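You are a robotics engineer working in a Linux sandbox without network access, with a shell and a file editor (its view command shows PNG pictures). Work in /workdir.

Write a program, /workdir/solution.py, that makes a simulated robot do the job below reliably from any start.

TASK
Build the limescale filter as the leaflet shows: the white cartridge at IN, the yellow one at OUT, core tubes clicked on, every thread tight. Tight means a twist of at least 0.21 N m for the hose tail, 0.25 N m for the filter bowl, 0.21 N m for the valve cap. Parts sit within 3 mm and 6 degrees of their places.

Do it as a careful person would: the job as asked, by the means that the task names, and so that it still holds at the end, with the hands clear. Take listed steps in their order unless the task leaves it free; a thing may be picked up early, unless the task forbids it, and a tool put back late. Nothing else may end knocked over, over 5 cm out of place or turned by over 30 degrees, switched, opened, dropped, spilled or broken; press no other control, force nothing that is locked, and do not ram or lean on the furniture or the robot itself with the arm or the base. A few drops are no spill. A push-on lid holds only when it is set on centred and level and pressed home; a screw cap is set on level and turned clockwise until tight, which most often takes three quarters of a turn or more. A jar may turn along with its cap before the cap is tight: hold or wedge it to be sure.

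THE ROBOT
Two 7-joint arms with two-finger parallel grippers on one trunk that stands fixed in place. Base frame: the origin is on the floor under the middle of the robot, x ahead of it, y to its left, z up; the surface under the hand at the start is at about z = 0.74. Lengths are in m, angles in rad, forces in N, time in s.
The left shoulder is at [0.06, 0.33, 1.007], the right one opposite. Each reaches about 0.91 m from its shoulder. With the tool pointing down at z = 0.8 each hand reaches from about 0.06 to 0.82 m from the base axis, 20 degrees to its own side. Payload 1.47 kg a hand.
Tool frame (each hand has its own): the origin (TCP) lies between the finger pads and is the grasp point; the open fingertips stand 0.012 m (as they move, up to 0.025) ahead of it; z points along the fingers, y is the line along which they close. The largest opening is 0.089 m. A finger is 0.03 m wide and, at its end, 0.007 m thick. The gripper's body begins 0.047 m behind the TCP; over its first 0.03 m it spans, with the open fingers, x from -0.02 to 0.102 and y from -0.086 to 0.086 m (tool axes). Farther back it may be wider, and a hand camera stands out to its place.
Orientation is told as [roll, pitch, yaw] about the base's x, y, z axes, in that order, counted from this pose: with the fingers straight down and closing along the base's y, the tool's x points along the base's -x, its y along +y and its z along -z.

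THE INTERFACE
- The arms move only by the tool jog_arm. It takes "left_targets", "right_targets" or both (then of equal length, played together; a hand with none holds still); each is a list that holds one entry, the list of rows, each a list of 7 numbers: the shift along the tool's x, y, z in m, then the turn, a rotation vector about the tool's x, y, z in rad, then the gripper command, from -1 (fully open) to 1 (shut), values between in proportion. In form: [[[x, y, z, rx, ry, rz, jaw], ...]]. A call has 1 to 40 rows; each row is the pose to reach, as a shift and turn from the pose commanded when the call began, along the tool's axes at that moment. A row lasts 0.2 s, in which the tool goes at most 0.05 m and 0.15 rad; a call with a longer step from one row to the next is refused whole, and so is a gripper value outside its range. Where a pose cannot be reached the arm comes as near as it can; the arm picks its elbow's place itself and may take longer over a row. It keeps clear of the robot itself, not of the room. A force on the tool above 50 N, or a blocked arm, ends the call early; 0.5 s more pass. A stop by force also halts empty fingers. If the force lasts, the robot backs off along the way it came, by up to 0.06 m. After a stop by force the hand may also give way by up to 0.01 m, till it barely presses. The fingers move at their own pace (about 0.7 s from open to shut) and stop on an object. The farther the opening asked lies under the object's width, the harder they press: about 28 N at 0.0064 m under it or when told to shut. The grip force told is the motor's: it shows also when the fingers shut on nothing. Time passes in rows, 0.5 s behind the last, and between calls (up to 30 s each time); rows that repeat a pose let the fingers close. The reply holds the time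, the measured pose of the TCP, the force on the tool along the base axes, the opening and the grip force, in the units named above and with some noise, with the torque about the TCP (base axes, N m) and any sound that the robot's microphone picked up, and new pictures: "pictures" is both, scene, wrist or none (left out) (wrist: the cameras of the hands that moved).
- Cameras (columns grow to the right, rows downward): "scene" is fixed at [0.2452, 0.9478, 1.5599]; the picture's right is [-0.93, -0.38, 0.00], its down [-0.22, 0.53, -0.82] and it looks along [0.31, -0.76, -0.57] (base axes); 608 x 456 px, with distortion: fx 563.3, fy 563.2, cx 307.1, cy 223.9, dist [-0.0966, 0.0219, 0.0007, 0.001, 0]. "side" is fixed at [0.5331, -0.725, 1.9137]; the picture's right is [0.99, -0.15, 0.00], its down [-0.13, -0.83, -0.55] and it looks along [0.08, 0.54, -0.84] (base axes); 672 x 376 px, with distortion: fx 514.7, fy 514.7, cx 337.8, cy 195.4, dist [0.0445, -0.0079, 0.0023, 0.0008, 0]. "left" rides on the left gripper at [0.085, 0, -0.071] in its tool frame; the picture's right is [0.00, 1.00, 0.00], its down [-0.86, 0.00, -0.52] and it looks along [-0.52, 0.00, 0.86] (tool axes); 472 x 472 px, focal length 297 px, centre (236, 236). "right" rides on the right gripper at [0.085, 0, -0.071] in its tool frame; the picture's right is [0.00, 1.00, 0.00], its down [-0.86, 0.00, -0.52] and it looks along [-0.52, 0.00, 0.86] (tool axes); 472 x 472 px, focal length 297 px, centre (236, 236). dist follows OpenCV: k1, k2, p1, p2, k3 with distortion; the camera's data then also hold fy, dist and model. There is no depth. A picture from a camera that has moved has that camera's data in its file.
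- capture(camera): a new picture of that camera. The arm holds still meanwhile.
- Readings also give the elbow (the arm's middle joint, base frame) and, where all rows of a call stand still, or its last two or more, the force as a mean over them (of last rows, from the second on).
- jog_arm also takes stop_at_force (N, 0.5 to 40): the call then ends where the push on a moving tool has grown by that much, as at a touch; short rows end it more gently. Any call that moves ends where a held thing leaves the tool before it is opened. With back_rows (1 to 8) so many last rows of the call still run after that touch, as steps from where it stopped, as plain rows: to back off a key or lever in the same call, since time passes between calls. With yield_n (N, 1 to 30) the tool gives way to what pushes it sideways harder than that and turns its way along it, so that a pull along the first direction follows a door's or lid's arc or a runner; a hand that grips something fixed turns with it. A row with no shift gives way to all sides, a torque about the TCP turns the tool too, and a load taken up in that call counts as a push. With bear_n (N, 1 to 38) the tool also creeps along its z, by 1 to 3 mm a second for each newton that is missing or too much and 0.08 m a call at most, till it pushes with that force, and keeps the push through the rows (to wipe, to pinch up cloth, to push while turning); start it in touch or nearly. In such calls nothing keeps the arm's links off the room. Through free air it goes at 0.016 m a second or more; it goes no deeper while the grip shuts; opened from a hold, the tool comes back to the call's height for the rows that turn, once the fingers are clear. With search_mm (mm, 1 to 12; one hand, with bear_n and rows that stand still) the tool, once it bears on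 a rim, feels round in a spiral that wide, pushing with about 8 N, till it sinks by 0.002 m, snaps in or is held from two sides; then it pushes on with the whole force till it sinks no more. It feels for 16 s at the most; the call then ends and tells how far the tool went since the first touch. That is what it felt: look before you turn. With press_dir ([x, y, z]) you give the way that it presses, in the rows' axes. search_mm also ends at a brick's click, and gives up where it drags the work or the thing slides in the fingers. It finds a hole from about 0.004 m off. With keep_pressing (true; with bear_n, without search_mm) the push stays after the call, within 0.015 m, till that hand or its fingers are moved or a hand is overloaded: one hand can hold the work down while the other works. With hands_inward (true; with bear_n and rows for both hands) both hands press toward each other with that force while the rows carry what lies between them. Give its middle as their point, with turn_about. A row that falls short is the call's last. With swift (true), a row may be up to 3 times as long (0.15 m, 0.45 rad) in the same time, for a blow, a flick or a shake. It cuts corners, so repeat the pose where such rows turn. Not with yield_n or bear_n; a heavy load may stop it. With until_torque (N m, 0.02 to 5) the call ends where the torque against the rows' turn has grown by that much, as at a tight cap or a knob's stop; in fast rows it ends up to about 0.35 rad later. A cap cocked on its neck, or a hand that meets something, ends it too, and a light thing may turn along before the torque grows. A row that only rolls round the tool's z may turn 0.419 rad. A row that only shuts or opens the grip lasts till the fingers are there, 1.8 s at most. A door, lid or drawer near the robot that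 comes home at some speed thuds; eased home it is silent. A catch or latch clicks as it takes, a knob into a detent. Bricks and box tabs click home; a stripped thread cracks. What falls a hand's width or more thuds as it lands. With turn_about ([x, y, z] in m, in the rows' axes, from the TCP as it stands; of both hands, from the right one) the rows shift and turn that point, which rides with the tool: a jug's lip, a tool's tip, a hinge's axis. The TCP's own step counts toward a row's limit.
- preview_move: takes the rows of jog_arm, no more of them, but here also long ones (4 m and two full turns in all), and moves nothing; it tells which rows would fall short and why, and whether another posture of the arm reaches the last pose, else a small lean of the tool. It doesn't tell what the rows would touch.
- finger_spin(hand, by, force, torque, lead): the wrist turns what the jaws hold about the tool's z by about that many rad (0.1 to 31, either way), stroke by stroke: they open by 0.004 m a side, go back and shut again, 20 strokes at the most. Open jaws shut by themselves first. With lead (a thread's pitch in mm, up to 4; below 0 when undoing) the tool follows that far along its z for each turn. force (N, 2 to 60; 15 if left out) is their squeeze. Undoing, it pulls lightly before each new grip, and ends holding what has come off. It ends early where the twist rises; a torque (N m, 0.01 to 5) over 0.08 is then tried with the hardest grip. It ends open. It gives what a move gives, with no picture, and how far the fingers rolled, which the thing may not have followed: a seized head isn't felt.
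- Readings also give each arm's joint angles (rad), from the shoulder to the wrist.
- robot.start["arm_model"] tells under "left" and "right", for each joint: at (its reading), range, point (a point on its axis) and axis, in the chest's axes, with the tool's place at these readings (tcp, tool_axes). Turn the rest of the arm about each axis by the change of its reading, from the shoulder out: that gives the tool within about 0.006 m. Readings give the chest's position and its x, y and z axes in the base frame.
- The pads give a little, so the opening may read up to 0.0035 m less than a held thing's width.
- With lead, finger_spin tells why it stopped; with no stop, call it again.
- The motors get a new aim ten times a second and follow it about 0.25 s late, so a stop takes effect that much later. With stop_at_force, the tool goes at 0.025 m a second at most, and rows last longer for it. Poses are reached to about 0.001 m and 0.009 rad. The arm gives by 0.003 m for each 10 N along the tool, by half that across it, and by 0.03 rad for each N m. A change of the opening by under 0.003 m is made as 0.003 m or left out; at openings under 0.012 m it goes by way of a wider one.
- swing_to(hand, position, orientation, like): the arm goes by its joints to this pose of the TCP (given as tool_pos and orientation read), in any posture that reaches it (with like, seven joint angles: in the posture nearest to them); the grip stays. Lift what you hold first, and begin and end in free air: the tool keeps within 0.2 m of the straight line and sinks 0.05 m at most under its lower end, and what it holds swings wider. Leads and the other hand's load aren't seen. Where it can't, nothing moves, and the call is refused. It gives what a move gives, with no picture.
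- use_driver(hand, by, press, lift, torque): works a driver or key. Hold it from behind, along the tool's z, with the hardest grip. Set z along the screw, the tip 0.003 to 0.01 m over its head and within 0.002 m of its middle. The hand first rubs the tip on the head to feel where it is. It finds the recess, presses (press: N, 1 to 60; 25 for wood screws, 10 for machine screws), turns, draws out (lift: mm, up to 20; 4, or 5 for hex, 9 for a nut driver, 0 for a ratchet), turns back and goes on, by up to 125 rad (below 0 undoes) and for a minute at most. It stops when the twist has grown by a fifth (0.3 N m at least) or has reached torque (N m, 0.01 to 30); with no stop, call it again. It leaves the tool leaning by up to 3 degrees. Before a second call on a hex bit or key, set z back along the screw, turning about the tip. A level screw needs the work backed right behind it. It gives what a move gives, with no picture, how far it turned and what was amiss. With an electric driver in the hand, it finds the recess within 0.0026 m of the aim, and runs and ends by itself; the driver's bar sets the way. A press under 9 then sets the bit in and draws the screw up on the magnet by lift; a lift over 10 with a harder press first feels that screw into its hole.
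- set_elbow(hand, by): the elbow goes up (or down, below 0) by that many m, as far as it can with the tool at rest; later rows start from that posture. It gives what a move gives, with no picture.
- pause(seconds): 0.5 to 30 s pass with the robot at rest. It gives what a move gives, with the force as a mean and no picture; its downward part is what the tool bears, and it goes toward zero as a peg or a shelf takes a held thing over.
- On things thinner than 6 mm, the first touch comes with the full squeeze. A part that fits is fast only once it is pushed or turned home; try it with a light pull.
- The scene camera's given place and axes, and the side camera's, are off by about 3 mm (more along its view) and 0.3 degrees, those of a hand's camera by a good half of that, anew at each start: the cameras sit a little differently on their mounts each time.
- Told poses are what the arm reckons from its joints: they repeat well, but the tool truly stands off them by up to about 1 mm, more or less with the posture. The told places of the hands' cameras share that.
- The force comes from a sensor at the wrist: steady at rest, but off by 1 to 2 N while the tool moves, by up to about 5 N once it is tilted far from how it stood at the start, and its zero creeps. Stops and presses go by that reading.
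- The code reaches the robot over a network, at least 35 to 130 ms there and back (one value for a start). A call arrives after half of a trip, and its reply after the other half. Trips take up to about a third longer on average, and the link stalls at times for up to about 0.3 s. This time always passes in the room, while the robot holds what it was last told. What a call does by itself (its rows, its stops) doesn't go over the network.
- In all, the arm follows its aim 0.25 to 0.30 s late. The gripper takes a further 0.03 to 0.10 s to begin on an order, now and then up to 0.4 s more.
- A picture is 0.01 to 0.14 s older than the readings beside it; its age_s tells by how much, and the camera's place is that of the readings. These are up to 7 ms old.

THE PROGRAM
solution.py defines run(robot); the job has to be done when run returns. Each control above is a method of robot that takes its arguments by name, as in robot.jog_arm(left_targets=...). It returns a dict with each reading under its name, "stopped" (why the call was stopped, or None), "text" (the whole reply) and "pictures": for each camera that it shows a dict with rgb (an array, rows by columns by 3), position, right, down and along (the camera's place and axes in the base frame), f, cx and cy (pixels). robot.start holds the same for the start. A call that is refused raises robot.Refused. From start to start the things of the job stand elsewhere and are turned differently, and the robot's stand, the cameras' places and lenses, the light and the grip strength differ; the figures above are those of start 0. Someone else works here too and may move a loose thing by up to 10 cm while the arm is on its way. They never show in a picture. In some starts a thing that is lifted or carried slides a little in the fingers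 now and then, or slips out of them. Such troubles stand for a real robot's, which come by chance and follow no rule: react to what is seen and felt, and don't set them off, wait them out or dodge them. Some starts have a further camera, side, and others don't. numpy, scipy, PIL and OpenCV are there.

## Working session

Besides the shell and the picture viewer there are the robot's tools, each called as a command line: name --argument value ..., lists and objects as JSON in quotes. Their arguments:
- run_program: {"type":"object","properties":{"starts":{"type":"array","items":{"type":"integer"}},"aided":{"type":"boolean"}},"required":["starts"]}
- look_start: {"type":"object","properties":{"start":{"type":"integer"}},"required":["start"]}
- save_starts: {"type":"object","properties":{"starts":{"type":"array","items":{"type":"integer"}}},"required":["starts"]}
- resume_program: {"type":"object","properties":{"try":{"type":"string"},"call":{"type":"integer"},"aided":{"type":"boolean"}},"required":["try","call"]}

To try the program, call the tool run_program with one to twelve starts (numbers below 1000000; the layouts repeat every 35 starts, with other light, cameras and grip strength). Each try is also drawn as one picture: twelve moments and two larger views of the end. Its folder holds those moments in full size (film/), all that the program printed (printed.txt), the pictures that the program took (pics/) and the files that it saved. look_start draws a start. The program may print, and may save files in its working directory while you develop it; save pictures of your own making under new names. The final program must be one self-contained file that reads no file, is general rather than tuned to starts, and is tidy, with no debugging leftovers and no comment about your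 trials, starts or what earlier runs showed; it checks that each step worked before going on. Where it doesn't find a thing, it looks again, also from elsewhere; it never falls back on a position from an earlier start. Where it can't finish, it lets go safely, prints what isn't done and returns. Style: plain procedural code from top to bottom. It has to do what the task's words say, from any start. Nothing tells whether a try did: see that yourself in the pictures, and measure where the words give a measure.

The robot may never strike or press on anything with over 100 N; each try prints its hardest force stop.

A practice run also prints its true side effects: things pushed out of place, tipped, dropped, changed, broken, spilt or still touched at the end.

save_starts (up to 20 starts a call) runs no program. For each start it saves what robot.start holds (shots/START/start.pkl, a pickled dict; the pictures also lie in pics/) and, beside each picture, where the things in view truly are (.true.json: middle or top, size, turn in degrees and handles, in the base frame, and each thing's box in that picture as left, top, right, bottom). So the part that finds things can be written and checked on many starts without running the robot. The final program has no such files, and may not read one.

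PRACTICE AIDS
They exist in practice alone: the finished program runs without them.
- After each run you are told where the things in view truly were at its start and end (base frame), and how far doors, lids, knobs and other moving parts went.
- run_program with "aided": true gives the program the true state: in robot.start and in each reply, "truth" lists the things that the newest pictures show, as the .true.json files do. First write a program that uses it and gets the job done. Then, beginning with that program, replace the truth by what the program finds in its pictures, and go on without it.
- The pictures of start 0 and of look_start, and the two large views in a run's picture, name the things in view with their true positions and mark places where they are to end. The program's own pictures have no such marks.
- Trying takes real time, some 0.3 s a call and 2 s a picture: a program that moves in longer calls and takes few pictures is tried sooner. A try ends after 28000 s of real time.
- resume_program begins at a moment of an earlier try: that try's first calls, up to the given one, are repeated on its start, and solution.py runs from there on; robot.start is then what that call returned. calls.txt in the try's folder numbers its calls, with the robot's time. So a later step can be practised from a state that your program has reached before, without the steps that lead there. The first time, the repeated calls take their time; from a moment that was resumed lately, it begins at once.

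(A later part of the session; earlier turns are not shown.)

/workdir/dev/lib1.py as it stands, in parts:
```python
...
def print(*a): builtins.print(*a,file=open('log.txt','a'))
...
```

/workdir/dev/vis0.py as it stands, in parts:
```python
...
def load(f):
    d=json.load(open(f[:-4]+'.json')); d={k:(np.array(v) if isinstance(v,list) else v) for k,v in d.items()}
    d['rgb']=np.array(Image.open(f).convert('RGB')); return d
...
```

```bash
cd /workdir; for d in runs/032_*; do echo "## $d"; awk '/===== fit bowl/{f=1} f' $d/log.txt | grep -E "lower|pushed|search|TROUBLE|slide" | head -14 | cut -c1-190; done
```

```text
## runs/032_start280
[543 1058s r2471]    slide [-0.3 -1.   0.8] [-0.005  0.004 -1.   ] [1.29 1.07 0.84 0.74 0.71]
[548 1067s r2489]    lower gate 0.857 [-0.5 -0.4 -3.7] [0.6 0.4 3.6] False [-0.2  0.2  0.9] [-0.05 -0.04 -0.04]
[554 1072s r2501]    lower gate 0.7965 [-0.5  0.2 -3.2] [ 0.3  0.8 -0.1] True [-0.2 -0.1  1.6] [-0.12 -0.03 -0.05]
[582 1191s r2854]    slide [-0.1  1.4  1.9] [-0.009  0.    -1.   ] [1.29 1.17 0.97 0.74 0.62]
[587 1197s r2867]    lower gate 0.857 [ 0.6 -0.2 -3.3] [ -0.2   0.3 -52.1] True [-0.1 -0.2  0.2] [ 0.03 -0.01 -0.01]
[588 1198s r2876]    pushed  [ -0.8   0.1 -52.2] [-2.8 -1.2  7.4]
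[589 1206s r2910]    search the right tool went since the first touch: [0.0026, -0.0013, -0.058] | [-5.1 -5.8  5.6] [-0.1 -0.4  0.2]
[597 1214s r2945]    lower gate 0.7965 [-0.3  0.3 -3.5] [-0.1 -0.2 -2.9] True [0.1 0.2 0.3] [-0.02 -0.02 -0.01]
[598 1216s r2953]    pushed  [-1.  -0.8 -2.6] [-2.  -0.6  7.8]
[599 1232s r3050]    search the right tool went since the first touch: [-0.0003, 0.0019, -0.0055] [-3.5 -2.6  2.7] [-0.9 -0.8  6.9]
[603 1238s r3074] TROUBLE the right hand did not get where it was sent
## runs/032_start286
[587 1094s r2584]    slide [-0.1 -1.2  0.5] [-0.002 -0.    -1.   ] [1.15 0.8  0.84 0.62 0.53]
[590 1101s r2598]    lower gate 0.857 [ 0.2 -0.1 -3.8] [ 0.  -0.4  3.9] False [-0.9  1.1 -0.7] [-0.16 -0.15  0.01]
[592 1103s r2605]    lower gate 0.7965 [-0.   0.1 -2.6] [-0.5  0.4 -2.8] True [-0.9  1.  -0.6] [-0.14 -0.1   0.01]
[593 1105s r2613]    pushed  [-0.9  0.6 -2.7] [-2.5  2.4  7.8]
[594 1116s r2668]    search the left tool went since the first touch: [-0.0031, 0.0003, -0.0031] | [1.1 1.2 0.4] [ 3.8  0.7 -1.2]
[623 1237s r3032]    slide [-0.2  0.6 10.3] [-0.01   0.007 -1.   ] [1.07 1.06 1.06 1.2  1.19]
[628 1246s r3048]    lower gate 0.857 [-0.7 -0.4 -3.1] [0.2 0.1 2.9] False [-0.9  0.8 -0.8] [-0.1  -0.13  0.  ]
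[634 1251s r3062]    lower gate 0.7965 [-0.1 -0.5 -3.4] [-0.7  0.  -1.2] True [ 0.3  0.5 -1.3] [-0.16 -0.27  0.01]
## runs/032_start289
## runs/032_start294
[548 1047s r2467]    slide [-0.1 -0.8  0.5] [ 0.006 -0.001 -1.   ] [1.01 0.94 0.92 0.73 0.56]
[553 1052s r2479]    lower gate 0.857 [ 0.3 -0.2 -2.8] [ -1.   -0.  -52.8] True [-0.9  0.3 -0.5] [-0.02 -0.11 -0.02]
[554 1053s r2483]    pushed  [ -0.2   0.4 -32.8] [-1.   0.2 -0.6]
[555 1066s r2542]    search the left tool went since the first touch: [-0.003, 0.0017, -0.0034] |  [ 2.8 -1.2 10.3] [-3.4  1.6  1.5]
[563 1073s r2569]    lower gate 0.7965 [ 0.2 -0.2 -2.4] [ 0.3 -1.   1.2] True [-0.9  0.3  0.3] [ 0.01 -0.09  0.  ]
[588 1185s r2910]    slide [-0.1  0.3  2.1] [-0.003  0.004 -1.   ] [1.25 1.14 0.98 0.86 0.75]
[593 1193s r2928]    lower gate 0.857 [-0.3 -0.3 -3.5] [0.2 0.2 3.9] False [-0.9 -0.1 -0.8] [ 0.03 -0.12 -0.03]
[599 1198s r2942]    lower gate 0.7965 [-0.4 -0.3 -3.9] [-0.1  0.6  2.6] True [-0.9  0.  -0.2] [-0.02 -0.16 -0.05]
## runs/032_start295
[549 1094s r2607]    slide [ 0.2 -0.9  1.6] [ 0.004  0.001 -1.   ] [1.17 1.08 0.89 0.77 0.67]
[554 1103s r2625]    lower gate 0.857 [-0.4  0.1 -3.5] [-0.1  0.   2.6] False [-0.2  0.2 -1.4] [-0.04 -0.03  0.02]
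[560 1108s r2638]    lower gate 0.7965 [-0.8  0.2 -3.6] [ 0.1 -0.2 -2.8] True [-0.4  0.2 -0.9] [-0.06 -0.09  0.03]
[561 1110s r2647]    pushed  [-1.8 -0.2 -2. ] [-0.8  2.1  6.9]
[562 1116s r2676]    search the left tool went since the first touch: [-0.0024, -0.002, -0.0029] | [-0.7  1.   1. ] [ 0.5  0.2 -0.1]
[595 1228s r3002]    slide [-0.2 -0.9  0.7] [-0.     0.002 -1.   ] [1.24 0.94 0.87 0.62 0.59]
[600 1237s r3021]    lower gate 0.857 [-0.6 -0.1 -3.9] [-0.2  0.1  3. ] False [ 0.   0.3 -1.3] [-0.04  0.01  0.04]
[605 1242s r3033]    lower gate 0.7965 [-0.2  0.  -4.1] [ 0.3 -0.3  0.2] True [ 0.   0.6 -1. ] [-0.09  0.05  0.02]
## runs/032_start296
[488 977s r2308]    slide [-0.1 -1.   1.6] [ 0.001 -0.007 -1.   ] [1.13 0.99 0.9  0.81 0.6 ]
[493 986s r2325]    lower gate 0.857 [ 0.1 -0.5 -3.5] [-0.1  0.7  3.9] False [-0.1  0.2 -0.5] [-0.04 -0.02 -0.01]
[499 991s r2338]    lower gate 0.7965 [-0.5 -0.1 -3.7] [-0.4  0.8  0.7] True [0.9 0.  0. ] [ 0.01 -0.05 -0.01]
[528 1102s r2659]    slide [-0.2  1.3  0.6] [-0.006 -0.    -1.   ] [1.02 0.82 0.75 0.56 0.41]
[533 1107s r2673]    lower gate 0.857 [-0.   0.2 -3.4] [ -0.3   0.  -53.4] True [-1.1 -0.3 -1.1] [ 0.09 -0.16 -0.01]
[534 1109s r2679]    pushed  [  0.3   0.1 -36.7] [-1.2 -0.5 -1.3]
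[535 1124s r2748]    search the right tool went since the first touch: [-0.0032, -0.0016, -0.0044] [2.7 0.4 9.4] [-1.4  0.  -0.4]
[539 1127s r2767] TROUBLE the right hand did not get where it was sent
[569 1178s r2853]    slide [0.4 0.9 1.2] [ 0.01  -0.003 -1.   ] [1.02 0.93 0.77 0.68 0.55]
[574 1183s r2865]    lower gate 0.857 [-0.5 -0.6 -3.5] [ -0.1  -0.3 -53.7] True [-1.  -0.2 -0.3] [ 0.08 -0.08  0.  ]
[575 1184s r2874]    pushed  [ -1.6  -0.3 -53. ] [-0.6 -0.3  7.5]
[576 1195s r2929]    search the right tool went since the first touch: [-0.0054, 0.0021, -0.0593]  [-1.1 -1.5  6.2] [-1.6 -0.4  0.4]
[582 1201s r2962]    lower gate 0.7965 [-0.1  0.  -3.8] [ 0.2 -0.1 -2.7] True [-1.1 -0.3  0.1] [ 0.05 -0.11  0.  ]
[583 1203s r2970]    pushed  [-0.3 -0.2 -2.6] [-4.5 -2.   7. ]
## runs/032_start298
[505 987s r2464]    slide [0.1 0.3 2.3] [-0.004  0.002 -1.   ] [0.26 0.17 0.17 0.2  0.19]
[509 992s r2487]    lower gate 0.857 [-0.  -0.2 -3.2] [ -0.    0.5 -40.8] True [0.4 0.7 1.3] [-0.07 -0.08  0.  ]
[510 993s r2495]    pushed  [ -0.7   0.1 -39.7] [-0.1  0.2  6.9]
[511 1010s r2586]    search the left tool went since the first touch: [0.0025, 0.0008, -0.005] [ -2.4   0.1 -34.6] [-3.1  0.7  9.2]
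[520 1020s r2620]    lower gate 0.857 [-0.1  0.2 -3.6] [ -0.8   0.4 -35.1] True [-0.3  0.8  1.1] [-0.11 -0.04  0.  ]
[521 1022s r2628]    pushed  [ -1.6   0.8 -34.8] [-0.9  1.3  8. ]
[522 1039s r2723]    search the left tool went since the first touch: [-0.0028, -0.0017, 0.0] [  0.8   3.1 -34.6] [ 1.7 -0.9  7.2]
[531 1049s r2756]    lower gate 0.857 [-0.7 -0.8 -4.2] [ -0.8  -0.  -34.8] True [-0.5  0.9  1.2] [-0.09 -0.06  0.  ]
[532 1051s r2764]    pushed  [ -1.5   0.2 -34.6] [-0.8  0.7  7. ]
[533 1068s r2851]    search the left tool went since the first touch: [-0.0027, -0.0015, -0.0001] [  0.5   1.7 -34.5] [ 2.  -0.5  7. ]
[535 1071s r2865] TROUBLE the bowl does not go on at the IN neck
[540 1081s r2888] TROUBLE the bowl was not held as it seemed
[579 1140s r3007]    slide [-0.2 -0.8  1.4] [-0.004 -0.001 -1.   ] [1.02 0.92 0.83 0.62 0.54]
[582 1146s r3022]    lower gate 0.857 [-0.1  0.1 -3.5] [-0.2  0.2  2.8] False [-0.4  0.8  0.1] [-0.09 -0.05  0.01]
## runs/032_start299
[703 1285s r2771]    slide [-0.4  1.1  0.6] [-0.004 -0.005 -1.   ] [1.26 0.93 0.87 0.67 0.56]
[708 1290s r2783]    lower gate 0.857 [-0.  -0.2 -4.1] [ -0.3  -0.7 -52.5] True [ 0.6  0.6 -0.1] [-0.14  0.11  0.01]
[709 1292s r2788]    pushed  [ -0.3  -0.  -37.2] [0.6 1.  0. ]
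[710 1303s r2841]    search the left tool went since the first touch: [-0.0005, 0.0027, -0.0025] | [ 0.1 -2.8  9.8] [1.4 1.4 1.5]
[714 1307s r2864] TROUBLE the left hand did not get where it was sent
[717 1313s r2913] TROUBLE the left hand did not get where it was sent
[723 1321s r2981] TROUBLE the left hand did not get where it was sent
[729 1330s r3054] TROUBLE the left hand did not get where it was sent
[735 1338s r3111] TROUBLE the left hand did not get where it was sent
[741 1348s r3188] TROUBLE the left hand did not get where it was sent
[747 1358s r3269] TROUBLE the left hand did not get where it was sent
[753 1368s r3338] TROUBLE the left hand did not get where it was sent
## runs/032_start300
[450 924s r2332]    slide [-0.1 -0.7  1.5] [ 0.001  0.002 -1.   ] [1.24 1.15 0.96 0.84 0.63]
[455 932s r2347]    lower gate 0.857 [ 0.4  0.2 -2.9] [-0.6 -0.1  2.8] False [-0.2 -0.3 -0.7] [ 0.04 -0.05  0.  ]
[461 937s r2361]    lower gate 0.7965 [ 0.5 -0.1 -3.8] [-0.1  0.1  0.5] True [-0.1 -0.5  0.1] [0.07 0.01 0.  ]
[481 1043s r2698] TROUBLE the bowl was met too early
[502 1083s r2766]    slide [-0.1 -0.6  2. ] [ 0.004 -0.001 -1.   ] [1.19 1.06 0.93 0.85 0.52]
[507 1091s r2784]    lower gate 0.857 [-0.6 -0.1 -2.8] [1.  0.3 2.6] False [-0.2  0.1 -0.9] [-0.02 -0.05  0.  ]
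[510 1094s r2793]    lower gate 0.7965 [-0.  -0.2 -3.7] [-0.  -0.5  2.1] True [-0.2 -0.4 -0.1] [0.07 0.   0.01]
## runs/032_start305
[526 1012s r2563]    slide [0.2 0.9 0.9] [ 0.005  0.003 -1.   ] [1.33 1.22 0.99 0.83 0.72]
[531 1020s r2581]    lower gate 0.857 [ 0.7  0.1 -2.9] [-0.5 -0.2  3.3] False [ 0.3 -0.1 -0.1] [0.   0.04 0.  ]
[537 1025s r2596]    lower gate 0.7965 [-0.2  0.2 -3.6] [ 0.1 -0.1 -1.8] True [ 0.1  0.2 -0.6] [0.01 0.09 0.  ]
[538 1027s r2605]    pushed  [ 0.6 -0.4  0.4] [-3.1  0.6  7.4]
[567 1136s r2960]    slide [0.1 0.6 1.2] [-0.002 -0.001 -1.   ] [1.48 1.37 1.2  0.94 0.89]
[572 1144s r2979]    lower gate 0.857 [ 0.3  0.5 -3.5] [-0.1 -0.6  3.1] False [ 0.7 -0.2  0.2] [0.02 0.11 0.01]
[578 1149s r2997]    lower gate 0.7965 [-0.4 -0.3 -3.3] [ 0.3 -1.3  0.4] True [ 1.2 -0.3  1. ] [0.07 0.15 0.02]
## runs/032_start306
[461 882s r2251]    slide [0.1 0.5 0.7] [-0.006  0.004 -1.   ] [1.22 0.98 0.88 0.81 0.77]
[464 889s r2266]    lower gate 0.857 [ 0.1  0.  -3.8] [ 0.1 -0.1  3.7] False [-0.6 -1.  -0.4] [ 0.16 -0.11  0.02]
[470 894s r2284]    lower gate 0.7965 [-1.   0.3 -3.3] [-0.3 -0.3 -2.1] True [-0.5 -0.6  0.5] [ 0.05 -0.08  0.01]
[471 896s r2292]    pushed  [-1.  -0.1 -2.2] [-2.4  1.   7.1]
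[472 904s r2331]    search the left tool went since the first touch: [0.0005, -0.0001, -0.0032] | [-3.  -0.7  0.9] [ 0.9 -0.4  0.3]
[498 1007s r2644]    slide [ 0.1 -1.1  0.8] [ 0.001 -0.001 -1.   ] [1.01 0.86 0.73 0.61 0.58]
[503 1015s r2661]    lower gate 0.857 [-0.4 -0.8 -3.3] [0.2 0.2 3.1] False [-0.3 -0.6 -0.7] [ 0.11 -0.06  0.03]
[509 1020s r2673]    lower gate 0.7965 [ 0.4  0.2 -3.3] [-0.8 -0.1 -2.4] True [-0.6 -0.3  0.3] [ 0.08 -0.09  0.02]
[510 1022s r2682]    pushed  [-1.1  0.1 -2.2] [-3.   0.9  7.8]
[511 1030s r2725]    search the left tool went since the first touch: [-0.0018, 0.0019, -0.0035] | [ 0.  -1.1  1.2] [-1.2 -0.4  0.4]
## runs/032_start309
[664 1229s r3073]    slide [-0.1 -0.7  1.5] [ 0.002  0.    -1.   ] [1.11 1.02 0.9  0.77 0.57]
[669 1238s r3094]    lower gate 0.857 [-0.3  0.2 -3.4] [ 0.3 -1.   3. ] False [ 1.  -2.2  0.4] [0.36 0.22 0.  ]
[673 1242s r3109]    lower gate 0.7965 [-0.   0.2 -3.8] [ 0.5  0.1 -3.5] True [ 1.4 -1.   1.5] [0.38 0.26 0.  ]
[674 1244s r3118]    pushed  [ 0.3  0.1 -3.4] [0.3 0.1 6.8]
[675 1257s r3193]    search the left tool went since the first touch: [0.0013, 0.0027, -0.0036] |  [-0.7 -2.1  0.4] [ 0.4 -1.1  1.9]
[705 1378s r3550]    slide [0.  0.9 0.5] [-0.006  0.003 -1.   ] [1.   0.85 0.87 0.61 0.54]
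[710 1384s r3562]    lower gate 0.857 [-0.2 -1.  -3.1] [ -0.8  -0.4 -54. ] True [ 1.5 -2.2  1.8] [0.36 0.23 0.01]
[711 1385s r3571]    pushed  [  1.2  -0.7 -44.8] [ 1.8 -2.3  0.2]
[712 1394s r3609]    search the left tool went since the first touch: [0.0024, -0.0006, -0.0051] | [-3.8  0.2  9.5] [ 1.7 -2.   1.8]
[718 1401s r3640]    lower gate 0.7965 [-0.1 -0.3 -3.4] [-0.1  0.3 -2.7] True [ 1.1 -2.3  1.3] [0.36 0.26 0.  ]
[719 1403s r3650]    pushed  [-0.4  0.4 -2.5] [-1.  -1.3  7.3]
[720 1412s r3702]    search the left tool went since the first touch: [0.0001, 0.0027, -0.0033] |  [-1.2 -1.7  0.7] [ 0.6 -1.7  1.9]
```

```bash
cd /workdir; awk '/^\[58[0-9]/{f=1} f' runs/032_start280/log.txt | head -40 | cut -c1-250; sed -n 596,606p runs/032_start280/calls.txt | cut -c1-300
```

```text
[582 1191s r2854]    slide [-0.1  1.4  1.9] [-0.009  0.    -1.   ] [1.29 1.17 0.97 0.74 0.62]
[582 1191s r2854]    head 0.46 [-1.3  0.1  0. ] [-0.3  0.1  0. ] yaw 4.6956
[586 1195s r2862]    nudge [-2.7 -0.4 -6.4] [-0.1  0.5 -0.6] [0.1 0.7 0.2] [0.1 0.7 0.2] [ 0.6 -0.2  0.2]
[587 1197s r2867]    lower gate 0.857 [ 0.6 -0.2 -3.3] [ -0.2   0.3 -52.1] True [-0.1 -0.2  0.2] [ 0.03 -0.01 -0.01]
[588 1198s r2876]    pushed  [ -0.8   0.1 -52.2] [-2.8 -1.2  7.4]
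[589 1198s r2910]    NOTE the right tool went since the first touch: [0.0026, -0.0013, -0.058] | stopped in row 2 (right hand): it sank and bears again, or is held from two sides; the commanded pose is now the measured one
[589 1206s r2910]    search the right tool went since the first touch: [0.0026, -0.0013, -0.058] | [-5.1 -5.8  5.6] [-0.1 -0.4  0.2]
[592 1209s r2923]    head 0.45 [-0.1 -3.7  0. ] [-0.1 -0.1  0. ] yaw 4.6902
[596 1212s r2938]    nudge [-1.7 -5.5  2.6] [ 0.1 -0.5  2.3] [-0.2  0.2  0. ] [-0.3  0.3 -0.1] [-0.3  0.3  0. ]
[597 1214s r2945]    lower gate 0.7965 [-0.3  0.3 -3.5] [-0.1 -0.2 -2.9] True [0.1 0.2 0.3] [-0.02 -0.02 -0.01]
[598 1216s r2953]    pushed  [-1.  -0.8 -2.6] [-2.  -0.6  7.8]
[599 1232s r3050]    search the right tool went since the first touch: [-0.0003, 0.0019, -0.0055] [-3.5 -2.6  2.7] [-0.9 -0.8  6.9]
[603 1238s r3074] TROUBLE the right hand did not get where it was sent
[604 1239s r3076] ===== fit bowl OUT neck
[607 1241s r3080]    head 0.75 [ 0.5 -3.1  0. ] [ 0.  -0.1  0. ] yaw 4.7177
[609 1306s r3296]    spin fingers rolled: 18.675 | strokes: 7 z 854.2 0.0644 2.66
[610 1326s r3366]    spin fingers rolled: 0.192 | strokes: 2 | stopped: the twist at the wrist rose to the torque asked for z 854.6 0.0644 -0.009
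[618 1336s r3401]    tighten zero -0.010 0.42 0.41 [-4.7 -0.2  9.8] z 852.3
[619 1338s r3413]    eased [0.5 2.6 1.9]
[622 1340s r3419]    head 0.75 [1.6 0.1 0. ] [0. 0. 0.] yaw 4.7202
[623 1344s r3424] END real 3424
596 1212.3 s jog_arm
597 1213.7 s jog_arm
598 1215.5 s jog_arm
599 1232.4 s jog_arm
600 1234.4 s jog_arm
601 1235.2 s jog_arm
602 1237.3 s jog_arm
603 1238.2 s jog_arm
604 1239.3 s jog_arm
605 1239.5 s preview_move
606 1240.7 s jog_arm
```

```bash
cd /workdir; awk '/^\[53[0-9]/{f=1} f' runs/032_start296/log.txt | head -50 | cut -c1-220
```

```text
[532 1106s r2668]    nudge [  2.1  -1.2 -10.1] [ 0.4  0.7 -1.4] [-0.2 -0.9  0.8] [-0.3  0.3  1. ] [-0.   0.2  0.1]
[533 1107s r2673]    lower gate 0.857 [-0.   0.2 -3.4] [ -0.3   0.  -53.4] True [-1.1 -0.3 -1.1] [ 0.09 -0.16 -0.01]
[534 1109s r2679]    pushed  [  0.3   0.1 -36.7] [-1.2 -0.5 -1.3]
[535 1109s r2748]    NOTE the right tool went since the first touch: [-0.0032, -0.0016, -0.0044] | stopped in row 2 (right hand): it sank and bears again, or is held from two sides; the commanded pose is now the measured
[535 1124s r2748]    search the right tool went since the first touch: [-0.0032, -0.0016, -0.0044] [2.7 0.4 9.4] [-1.4  0.  -0.4]
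[538 1126s r2762]    head 0.56 [-2.5 -0.1  0. ] [-0.  0.  0.] yaw 4.7069
[539 1127s r2767] TROUBLE the right hand did not get where it was sent
[541 1128s r2771] put [407.8 212.2 807.7] [ 2.36 -0.   -0.  ]
[543 1135s r2784]    touched True [ 0.3  0.  -0.2]
[546 1137s r2789]    again bow(408.3,211.9,779.5) -> bow(408.0,211.9,779.5) 1.09
[557 1154s r2817] found bow(407.1,213.6,779.3 m1.03) missing []
[557 1154s r2817] ===== fit bowl OUT neck
[558 1157s r2819]    elbow left [-0.62 -0.53  0.82  2.36  0.41  1.19 -0.1 ] [-0.37 -0.43  0.62  2.37  0.27  1.14  0.02]
[560 1160s r2825] grip bow(407.1,213.6,779.3 m1.03) right merit 3.00 [407.1 213.6 807.1] [-2.5 -0.   0. ] [ 0.   0.  27.8] [-0. -0. -1.]
[562 1166s r2833]    again bow(407.1,213.6,779.3 m1.03) -> bow(407.6,212.1,779.3) 1.04
[565 1173s r2843]    closed 0.0519 [ 0.2  0.1 -0.3]
[569 1178s r2853]    slide [0.4 0.9 1.2] [ 0.01  -0.003 -1.   ] [1.02 0.93 0.77 0.68 0.55]
[569 1178s r2853]    head 0.57 [ 4.2 -0.5  0. ] [-0. -0.  0.] yaw 4.7035
[573 1182s r2861]    nudge [ 4.3  0.1 -7.4] [ 0.6 -1.  -0.7] [-0.2  0.6 -0.2] [-0.1  0.4 -0.2] [-0.5 -0.6  0. ]
[574 1183s r2865]    lower gate 0.857 [-0.5 -0.6 -3.5] [ -0.1  -0.3 -53.7] True [-1.  -0.2 -0.3] [ 0.08 -0.08  0.  ]
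[575 1184s r2874]    pushed  [ -1.6  -0.3 -53. ] [-0.6 -0.3  7.5]
[576 1184s r2929]    NOTE the right tool went since the first touch: [-0.0054, 0.0021, -0.0593] | stopped in row 2 (right hand): it sank and bears again, or is held from two sides; the commanded pose is now the measured 
[576 1195s r2929]    search the right tool went since the first touch: [-0.0054, 0.0021, -0.0593]  [-1.1 -1.5  6.2] [-1.6 -0.4  0.4]
[579 1198s r2945]    head 0.62 [ 0.8 -0.8  0. ] [ 0. -0.  0.] yaw 4.7075
[582 1201s r2962]    lower gate 0.7965 [-0.1  0.  -3.8] [ 0.2 -0.1 -2.7] True [-1.1 -0.3  0.1] [ 0.05 -0.11  0.  ]
[583 1203s r2970]    pushed  [-0.3 -0.2 -2.6] [-4.5 -2.   7. ]
[584 1220s r3065]    search the right tool went since the first touch: [-0.0042, -0.0001, -0.0034] [2.2 0.6 0.5] [-11.8  -9.1   9.5]
[589 1288s r3298]    spin fingers rolled: 17.977 | strokes: 7 z 853.4 0.0649 2.744
[590 1309s r3374]    spin fingers rolled: 0.698 | strokes: 2 | stopped: the twist at the wrist rose to the torque asked for z 853.6 0.0656 -0.267
[596 1317s r3402]    tighten zero 0.000 0.41 0.59 [-9.5 -1.9 10.2] z 853.3
[597 1319s r3412]    eased [-4.7  0.8  0.7]
[600 1322s r3421]    head 0.66 [-0.  -0.8  0. ] [-0. -0.  0.] yaw 4.7049
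[601 1326s r3427] END real 3427
```

```bash
cd /workdir; ls runs/032_start299/st | tail -9; ls runs/032_start299/lk | tail -4; python3 - <<'E'
import pickle,gzip,glob
for f in sorted(glob.glob('/workdir/runs/032_start299/lk/*.pkl'))[-4:]:
    s=pickle.load(open(f,'rb')); r=s['reply']; print(f[-8:],r['left_tool_pos'],r['left_contact_force'],r['left_torque'])
E
cat runs/032_start299/printed.txt | tail -15; ls runs/032_start299; grep -h "press \|eased" runs/032_start28*/log.txt | head
```

```text
0424.pkl
0443.pkl
0469.pkl
0567.pkl
0601.pkl
0619.pkl
0641.pkl
0659.pkl
0692.pkl
0692.pkl
0695.pkl
0703.pkl
0713.pkl
0692.pkl [0.6515, 0.0797, 0.8977] [0.9, 0.4, 0.6] [-0.09, 0.15, 0.02]
0695.pkl [0.7127, 0.3657, 0.8886] [0.9, 0.5, 1.0] [-0.11, 0.14, 0.01]
0703.pkl [0.6519, 0.1833, 0.9368] [0.1, 0.5, 0.0] [-0.11, 0.02, 0.02]
0713.pkl [0.6515, 0.1826, 0.8608] [1.3, 0.8, 2.8] [-0.17, 0.36, 0.0]
Trouble: the part slipped out of the fingers.
Trouble: the tube does not keep its place.
Trouble: the tube could not be stood up.
Trouble: the left hand did not get where it was sent.
Trouble: the left hand did not get where it was sent.
Trouble: the left hand did not get where it was sent.
Trouble: the left hand did not get where it was sent.
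Trouble: the left hand did not get where it was sent.
Trouble: the left hand did not get where it was sent.
Trouble: the left hand did not get where it was sent.
Trouble: the left hand did not get where it was sent.
Stopped: the same step went wrong again and again.
Trouble: the left hand did not get where it was sent.
Trouble: the part slipped out of the fingers.
Not done: bowl at the IN neck, bowl at the OUT neck.
calls.txt
film
film.png
lk
log.txt
ov
pics
printed.txt
solution.py
st
[165 312s r772]    eased [4.4 2.  0. ]
[222 470s r1214]    eased [-3.1 -1.4  2.3]
[302 678s r1721]    eased [-0.5  3.4  1.9]
[362 769s r1919]    press 20 heard: snap -0.1
[363 771s r1928]    eased [ 0.2 -2.2  0.4]
[387 804s r1986]    press 20 heard: snap -0.6
[388 806s r1992]    eased [2.2 1.1 0.5]
[568 1168s r2813]    eased [ 3.  -2.6  1.5]
[619 1338s r3413]    eased [0.5 2.6 1.9]
[198 371s r909]    eased [ 1.8 -2.6  0.5]
```

View /workdir/runs/032_start299/film.png

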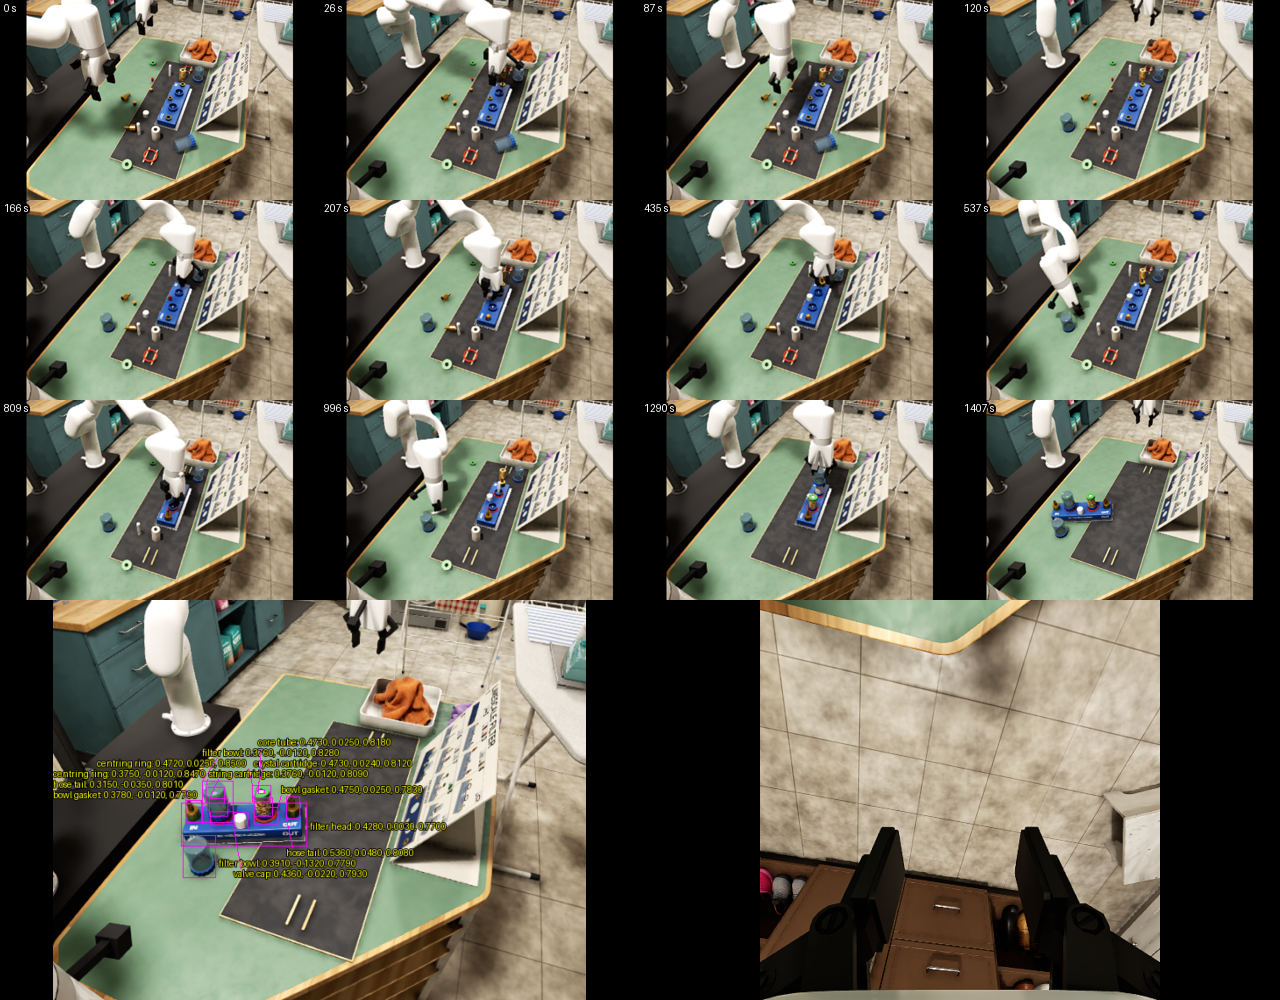

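```bash
cd /workdir; grep -h "pulled" runs/03[012]_*/log.txt | cut -c1-260 | head -8; sed -n 708,720p runs/032_start299/calls.txt
```

```text
[52 103s r248] pulled left valve port [ 1.19  0.   -0.  ] [-24.   9.   0.] [-22.1   8.2   0.5] None [ 4.8 -2.1 -0.4]
[59 106s r257] pulled left valve port [ 1.18  0.   -0.  ] [-6.  6.  0.] [-5.   3.7  0. ] None [ 5.  -5.   0.2]
[77 158s r365] pulled left valve port [ 1.19  0.   -0.  ] [-12.   3.   0.] [-9.5  3.5  0.4] None [ 4.4 -2.  -0.4]
[90 186s r454] pulled left valve port [ 1.19  0.   -0.  ] [-24.  12.   0.] [-21.6  10.1   0.3] None [ 5.  -2.8  0.5]
[72 151s r366] pulled left valve port [ 1.26  0.   -0.  ] [-12.   9.   0.] [-10.6   6.3   0.4] None [ 3.  -3.4  0.5]
[55 115s r301] pulled left valve port [ 1.12  0.   -0.  ] [-27. -15.   0.] [-12.4  -3.8   0.1] stopped in row 7 (left hand): the force on the tool changed by as much as was asked; the commanded pose now lies on the row's line, as far along as the tool got [-7.
[65 127s r338] pulled left valve port [ 1.1  0.  -0. ] [-15.3  -4.1   0. ] [-12.5  -1.1  -0.1] None [ 4.2  1.6 -0.1]
[77 154s r395] pulled left valve port [ 1.12  0.   -0.  ] [-24. -15.   0.] [-19.5 -10.6   0.1] None [ 7.   2.8 -0.2]
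708 1290.4 s jog_arm
709 1292.3 s jog_arm
710 1302.6 s jog_arm
711 1304.7 s jog_arm
712 1305.6 s jog_arm
713 1305.7 s capture
714 1306.9 s jog_arm
715 1308.8 s jog_arm
716 1309.3 s preview_move
717 1312.8 s jog_arm
718 1314.1 s jog_arm
719 1315.5 s jog_arm
720 1317.3 s swing_to
```

```bash
cd /workdir; grep -n "=====\|TROUBLE\|grip \|moved\|found" runs/032_start289/log.txt | tail -32 | cut -c1-210; grep -h "met too early" -B3 runs/03[012]_*/log.txt | grep -v 289 | cut -c1-200 | tail -30
```

```text
72:[194 352s r836] grip tai(424.3,-88.5,764.5) left merit 3.00 [424.3 -88.5 771.6] [ 2.25 -0.   -0.  ] [0.  0.  7.1] [-0. -0. -1.]
85:[253 499s r1267] ===== fit tail OUT port
86:[254 499s r1269] grip tai(506.9,-168.8,761.5 t91 y42 m1.00) left merit 2.67 [ 505.4 -170.1  777.8] [-2.4  -0.19  0.21] [ 6.5  0.  15.1] [ 0.97  0.   -0.26]
88:[260 514s r1292] TROUBLE the tail was met too early
89:[272 533s r1322] found tai(507.9,-169.9,763.4 t92 y42 m1.07) missing []
90:[272 533s r1322] ===== fit tail OUT port
91:[274 539s r1331] grip tai(507.9,-169.9,763.4 t92 y42 m1.07) left merit 2.69 [ 506.9 -170.8  776.4] [-2.41 -0.19  0.21] [ 5.   0.  12.1] [ 0.97  0.   -0.26]
93:[280 552s r1357] TROUBLE the tail was met too early
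96:[294 576s r1393] found tai(507.8,-170.1,763.0 t92 y42 m1.08) missing []
97:[294 576s r1393] ===== fit tail OUT port
98:[296 582s r1403] grip tai(507.8,-170.1,763.0 t92 y42 m1.08) left merit 2.69 [ 506.8 -171.   776.1] [-2.41 -0.19  0.22] [ 5.   0.  12.1] [ 0.97  0.   -0.26]
100:[302 595s r1429] TROUBLE the tail was met too early
103:[316 619s r1469] found tai(507.7,-170.0,763.1 t92 y42 m1.04) missing []
104:[316 619s r1469] ===== fit tail OUT port
105:[318 625s r1477] grip tai(507.7,-170.0,763.1 t92 y42 m1.04) left merit 2.69 [ 506.8 -170.9  776.1] [-2.41 -0.19  0.22] [ 5.   0.  12.1] [ 0.97  0.   -0.26]
107:[324 638s r1505] TROUBLE the tail was met too early
110:[338 661s r1541] found tai(507.7,-170.0,763.2 t91 y42 m1.05) missing []
111:[338 661s r1541] ===== fit tail OUT port
112:[340 667s r1549] grip tai(507.7,-170.0,763.2 t91 y42 m1.05) left merit 3.17 [ 507.4 -170.3  778.3] [-2.41 -0.28  0.31] [ 6.5  0.  13.6] [ 0.92  0.   -0.38]
114:[346 681s r1574] TROUBLE the tail was met too early
117:[360 703s r1613] found tai(507.8,-170.1,762.8 t91 y42 m1.07) missing []
118:[360 703s r1613] ===== fit tail OUT port
119:[362 709s r1622] grip tai(507.8,-170.1,762.8 t91 y42 m1.07) left merit 2.69 [ 507.1 -170.8  777.3] [-2.41 -0.19  0.21] [ 5.   0.  13.6] [ 0.97  0.   -0.26]
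121:[368 722s r1646] TROUBLE the tail was met too early
124:[382 744s r1682] found tai(507.7,-170.0,763.1 t91 y42 m1.05) missing []
125:[382 744s r1682] ===== fit tail OUT port
126:[384 750s r1690] grip tai(507.7,-170.0,763.1 t91 y42 m1.05) left merit 3.17 [ 507.4 -170.3  778.1] [-2.42 -0.28  0.31] [ 6.5  0.  13.6] [ 0.92  0.   -0.38]
128:[390 762s r1715] TROUBLE the tail was met too early
131:[404 785s r1750] found tai(507.9,-170.1,763.1 t91 y42 m1.07) missing []
132:[404 785s r1750] ===== fit tail OUT port
133:[406 791s r1760] grip tai(507.9,-170.1,763.1 t91 y42 m1.07) left merit 2.69 [ 506.9 -171.   776.2] [-2.41 -0.19  0.21] [ 5.   0.  12.1] [ 0.97  0.   -0.26]
135:[412 805s r1786] TROUBLE the tail was met too early
--
[338 661s r1541] ===== fit tail OUT port
[340 667s r1549] grip tai(507.7,-170.0,763.2 t91 y42 m1.05) left merit 3.17 [ 507.4 -170.3  778.3] [-2.41 -0.28  0.31] [ 6.5  0.  13.6] [ 0.92  0.   -0.38]
[343 674s r1560]    again tai(507.7,-170.0,763.2 t91 y42 m1.05) -> tai(511.5,-168.7,764.2 t88 y41) 0.97
[346 681s r1574] TROUBLE the tail was met too early
--
[360 703s r1613] ===== fit tail OUT port
[362 709s r1622] grip tai(507.8,-170.1,762.8 t91 y42 m1.07) left merit 2.69 [ 507.1 -170.8  777.3] [-2.41 -0.19  0.21] [ 5.   0.  13.6] [ 0.97  0.   -0.26]
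[365 715s r1632]    again tai(507.8,-170.1,762.8 t91 y42 m1.07) -> tai(510.8,-169.2,763.7 t88 y43) 0.91
[368 722s r1646] TROUBLE the tail was met too early
--
[382 744s r1682] ===== fit tail OUT port
[384 750s r1690] grip tai(507.7,-170.0,763.1 t91 y42 m1.05) left merit 3.17 [ 507.4 -170.3  778.1] [-2.42 -0.28  0.31] [ 6.5  0.  13.6] [ 0.92  0.   -0.38]
[387 756s r1699]    again tai(507.7,-170.0,763.1 t91 y42 m1.05) -> tai(510.4,-169.1,763.4 t89 y44) 0.91
[390 762s r1715] TROUBLE the tail was met too early
--
[404 785s r1750] ===== fit tail OUT port
[406 791s r1760] grip tai(507.9,-170.1,763.1 t91 y42 m1.07) left merit 2.69 [ 506.9 -171.   776.2] [-2.41 -0.19  0.21] [ 5.   0.  12.1] [ 0.97  0.   -0.26]
[409 798s r1769]    again tai(507.9,-170.1,763.1 t91 y42 m1.07) -> tai(511.0,-169.0,764.1 t87 y43) 0.94
[412 805s r1786] TROUBLE the tail was met too early
--
[214 477s r1172] grip tai(497.5,-201.5,760.8 t107 y-52 m0.87) right merit 3.15 [ 498.9 -203.2  778.5] [2.23 0.54 0.42] [ 9.5  0.  15.1] [ 0.92  0.   -0.38]
[217 483s r1183]    near tube 0.3 0.95
[217 483s r1183]    again tai(497.5,-201.5,760.8 t107 y-52 m0.87) -> tai(496.4,-199.4,761.7 t110 y-55) 0.82
[220 488s r1193] TROUBLE the tail was met too early
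--
[475 1034s r2683] ===== fit bowl OUT neck
[476 1034s r2684] grip bow(408.9,-90.2,779.5) left merit 2.99 [408.6 -90.2 807.3] [-2.86  0.   -0.01] [ 0.   0.  27.8] [-0. -0. -1.]
[478 1038s r2689]    again bow(408.9,-90.2,779.5) -> bow(406.9,-88.6,779.4) 0.91
[481 1043s r2698] TROUBLE the bowl was met too early
```

```bash
cd /workdir; cat dev/t48.py; grep -B6 -A8 "TROUBLE" runs/032_start309/log.txt | cut -c1-200 | head -70
```

```text
from off import *
P,room=hand_points(0.047); print(len(P))
import pickle
v=at('032_start289',257); tail=min((q for q in now.loose if q.kind=='tail'),key=lambda q:abs(q.middle[1]+0.17))
def show(G): return ' | '.join(f'{g[0]:.2f} {g[1][0]} slant {np.degrees(np.arctan2(g[3].axis[0],-g[3].axis[2])):.0f} lean {tilt_of(-g[2][1][:,2]):.2f}' for g in G[:4])
for i in range(2):
    t0=time.time(); G=grips(tail,list(SIDE),False); print(show(G),round(time.time()-t0,1))
now.held['left']=G[0][3]; t0=time.time(); Q=places('left',['left']); print(len(Q),round(time.time()-t0,1))
v=at('032_start299',482); tube=[q for q in now.loose if q.kind=='tube'][0]
for z in (0.746,0.7465,0.747):
  for yaw,t in ((-135,90),(45,90),(90,90),(0,90),(180,90),(-90,90),(135,90),(-45,90)):
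    tube.middle[2]=z; tube.axis=direction(np.radians(yaw),np.radians(t)); t0=time.time()
    G=grips(tube,list(SIDE),False)
    print(z,yaw,t,show(G),round(time.time()-t0,1))
import matplotlib; matplotlib.use('Agg'); import matplotlib.pyplot as plt
f,a=plt.subplots(1,2,figsize=(10,7)); a[0].plot(P[:,0],-P[:,2],'.'); a[1].plot(P[:,1],-P[:,2],'.'); [x.set_aspect('equal') for x in a]; plt.savefig('/workdir/pics/m.png')
[199 366s r859] grip tai(493.3,-99.4,762.6 t91 y-87 m1.00) left merit 3.67 [ 490.6 -102.2  776.5] [ 1.67  0.55 -0.15] [ 5.   0.  13.6] [ 0.87  0.   -0.5 ]
[201 371s r867]    again tai(493.3,-99.4,762.6 t91 y-87 m1.00) -> tai(496.2,-100.6,762.2 t88 y-87) 0.86
[205 378s r881]    closed 0.0312 [-0.3  0.1 -0.8]
[207 379s r888]    preview left hand would fall short: row 9, 10 (row 9: the arm would meet the other arm; short by 0.007 m and 0.087 rad; another posture of the arm reaches the last pose)
[208 379s r889] put [ 394.1 -241.7  767.9] [-2.75  0.38 -0.93]
[210 389s r907]    touched True [0.5 0.  0.8]
[212 391s r910] TROUBLE the left hand did not get where it was sent
[213 392s r911] ===== fit tail IN port
[214 392s r915]    preview left hand would fall short: row 1, 2, 3, 4, 5, 6, 7, 8, 9, 10, 11 (row 1: the arm would meet the other arm; short by 0.038 m and 0.0 rad; another posture of the arm reaches 
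[215 392s r915]    preview left hand would fall short: row 1, 2, 3, 4, 5, 6, 7, 8, 9, 10, 11, 12, 13, 14 (row 1: the arm would meet the other arm; short by 0.038 m and 0.0 rad; another posture of the 
[216 392s r918]    preview left hand would fall short: row 1, 2, 3, 4, 5, 6, 7, 8, 9, 10, 11, 12, 13, 14 (row 1: the arm would meet the other arm; short by 0.077 m and 0.0 rad; another posture of the 
[217 392s r919]    preview left hand would fall short: row 1, 2, 3, 4, 5, 6, 7, 8, 9, 10, 11, 12, 13, 14 (row 1: the arm would meet the other arm; short by 0.038 m and 0.0 rad; another posture of the 
[218 392s r924]    preview left hand would fall short: row 1, 2, 3, 4, 5, 6, 7, 8, 9, 10, 11 (row 1: the arm would meet the other arm; short by 0.077 m and 0.105 rad; another posture of the arm reache
[219 392s r927]    preview left hand would fall short: row 1, 2, 3, 4, 5, 6, 7, 8, 9, 10, 11, 12, 13, 14 (row 1: the arm would meet the other arm; short by 0.038 m and 0.0 rad; another posture of the 
[220 392s r928]    preview left hand would fall short: row 1, 2, 3, 4, 5, 6, 7, 8, 9, 10, 11, 12, 13 (row 1: the arm would meet the other arm; short by 0.038 m and 0.0 rad; another posture of the arm 
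--
[249 392s r1035]    preview left hand would fall short: row 1, 2, 3, 4, 5, 6, 7, 8, 9, 10, 11, 12, 13, 14, 15 (row 1: the arm would meet the other arm; short by 0.018 m and 0.0 rad; another posture of
[250 392s r1039]    preview left hand would fall short: row 1, 2, 3, 4, 5, 6, 7, 8, 9, 10, 11, 12, 13, 14 (row 1: the arm would meet the other arm; short by 0.018 m and 0.0 rad; another posture of the
[251 392s r1041]    preview left hand would fall short: row 1, 2, 3, 4, 5, 6, 7, 8, 9, 10, 11, 12, 13 (row 1: the arm would meet the other arm; short by 0.021 m and 0.105 rad; another posture of the a
[252 392s r1044]    preview left hand would fall short: row 1, 2, 3, 4, 5, 6, 7, 8, 9, 10, 11, 12 (row 1: the arm would meet the other arm; short by 0.021 m and 0.122 rad; another posture of the arm r
[253 392s r1046]    preview left hand would fall short: row 1, 2, 3, 4, 5, 6, 7, 8, 9, 10, 11, 12 (row 1: the arm would meet the other arm; short by 0.018 m and 0.0 rad; another posture of the arm rea
[254 392s r1048]    preview left hand would fall short: row 1, 2, 3, 4, 5, 6, 7, 8, 9, 10, 11, 12, 13 (row 1: the arm would meet the other arm; short by 0.038 m and 0.0 rad; another posture of the arm
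[255 409s r1051] TROUBLE the left hand did not get where it was sent
[260 418s r1063]    swing left [ 1.99  1.78 -1.6   1.16  0.78  1.24  1.43] [ 1.04  0.26  0.    1.6   0.    1.29 -2.14] 
[261 420s r1065]    swing right [-1.1   0.37  0.9   1.6  -0.3   1.32 -1.94] [-0.36  0.25  0.01  1.61 -0.    1.28 -2.14] 
[261 420s r1065] ===== fit tail IN port
[262 420s r1066] grip tai(413.6,-146.7,764.5) left merit 3.00 [ 413.6 -146.7  771.6] [ 0.9 -0.   0. ] [0.  0.  7.1] [-0. -0. -1.]
[264 423s r1071]    near tail 0.0 1.0
[264 423s r1071] TROUBLE the tail has been moved
[267 427s r1077]    swing left [ 1.    0.42 -0.08  1.48  0.04  1.24 -1.33] [ 0.9   0.25  0.04  1.61 -0.01  1.28 -2.13] 
[268 428s r1078]    swing right [-0.36  0.25  0.01  1.61 -0.    1.28 -2.14] [-0.36  0.25  0.01  1.61 -0.    1.28 -2.14] 
[278 443s r1101]    moved tai(413.6,-146.7,764.5) tai(413.7,-146.8,764.5) 0.0 3
[278 443s r1106] found tai(354.5,-127.1,764.5 m0.98) tai(369.1,-99.3,764.5 m1.06) missing []
[278 443s r1106] ===== fit tail IN port
[279 450s r1114]    elbow right [-0.55 -0.5   0.71  2.39  0.35  1.17 -0.04] [-0.03 -0.38  0.26  2.4   0.11  1.12  0.17]
[281 455s r1120] grip tai(369.1,-99.3,764.5 m1.06) left merit 2.20 [369.1 -99.3 771.6] [ 1.22 -0.   -0.  ] [0.  0.  7.1] [-0. -0. -1.]
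[283 460s r1127]    again tai(369.1,-99.3,764.5 m1.06) -> tai(371.0,-98.7,764.6) 1.11
--
[446 873s r2327]    eased [ 3.5 -3.3  0.8]
[449 875s r2333]    head 0.78 [ 0.7 -1.3  0. ] [-0.   0.2  0. ] yaw 4.6957
[449 875s r2333]    seated tube [ 0.   0.1 -0.5] 0.81 [0.55 1.  ]
[449 875s r2333] ===== fit tube OUT neck
[452 883s r2343] grip tub(554.0,-133.2,784.3 m1.27) right merit 3.00 [ 554.  -133.2  816.8] [3. 0. 0.] [ 0.   0.  32.5] [-0. -0. -1.]
[454 887s r2351]    again tub(554.0,-133.2,784.3 m1.27) -> tub(558.0,-146.4,784.3) 0.21
[454 887s r2351] TROUBLE the tube is not where it was
[463 897s r2369] found tub(568.6,-176.3,754.3 t92 y113 m1.29) missing []
[463 897s r2369] ===== fit tube OUT neck
[464 897s r2372] grip tub(568.6,-176.3,754.3 t92 y113 m1.29) right merit 1.99 [ 577.7 -198.1  775.2] [-1.18 -0.04 -0.01] [24.5  0.  20. ] [ 1.  0. -0.]
[466 902s r2379]    again tub(568.6,-176.3,754.3 t92 y113 m1.29) -> tub(569.4,-176.0,754.3 t90 y112) 1.35
[470 909s r2389]    closed 0.0141 [ 0.1 -0.4  0.6]
[472 910s r2392] put [ 424.  -371.8  767.1] [-1.57 -0.03  0.  ]
[474 915s r2402]    touched True [ 1.7 -0.6 -1. ]
[477 918s r2407]    again tub(425.5,-348.6,746.0 t90 y90) -> tub(424.7,-349.1,746.1 t92 y90) 1.38
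```

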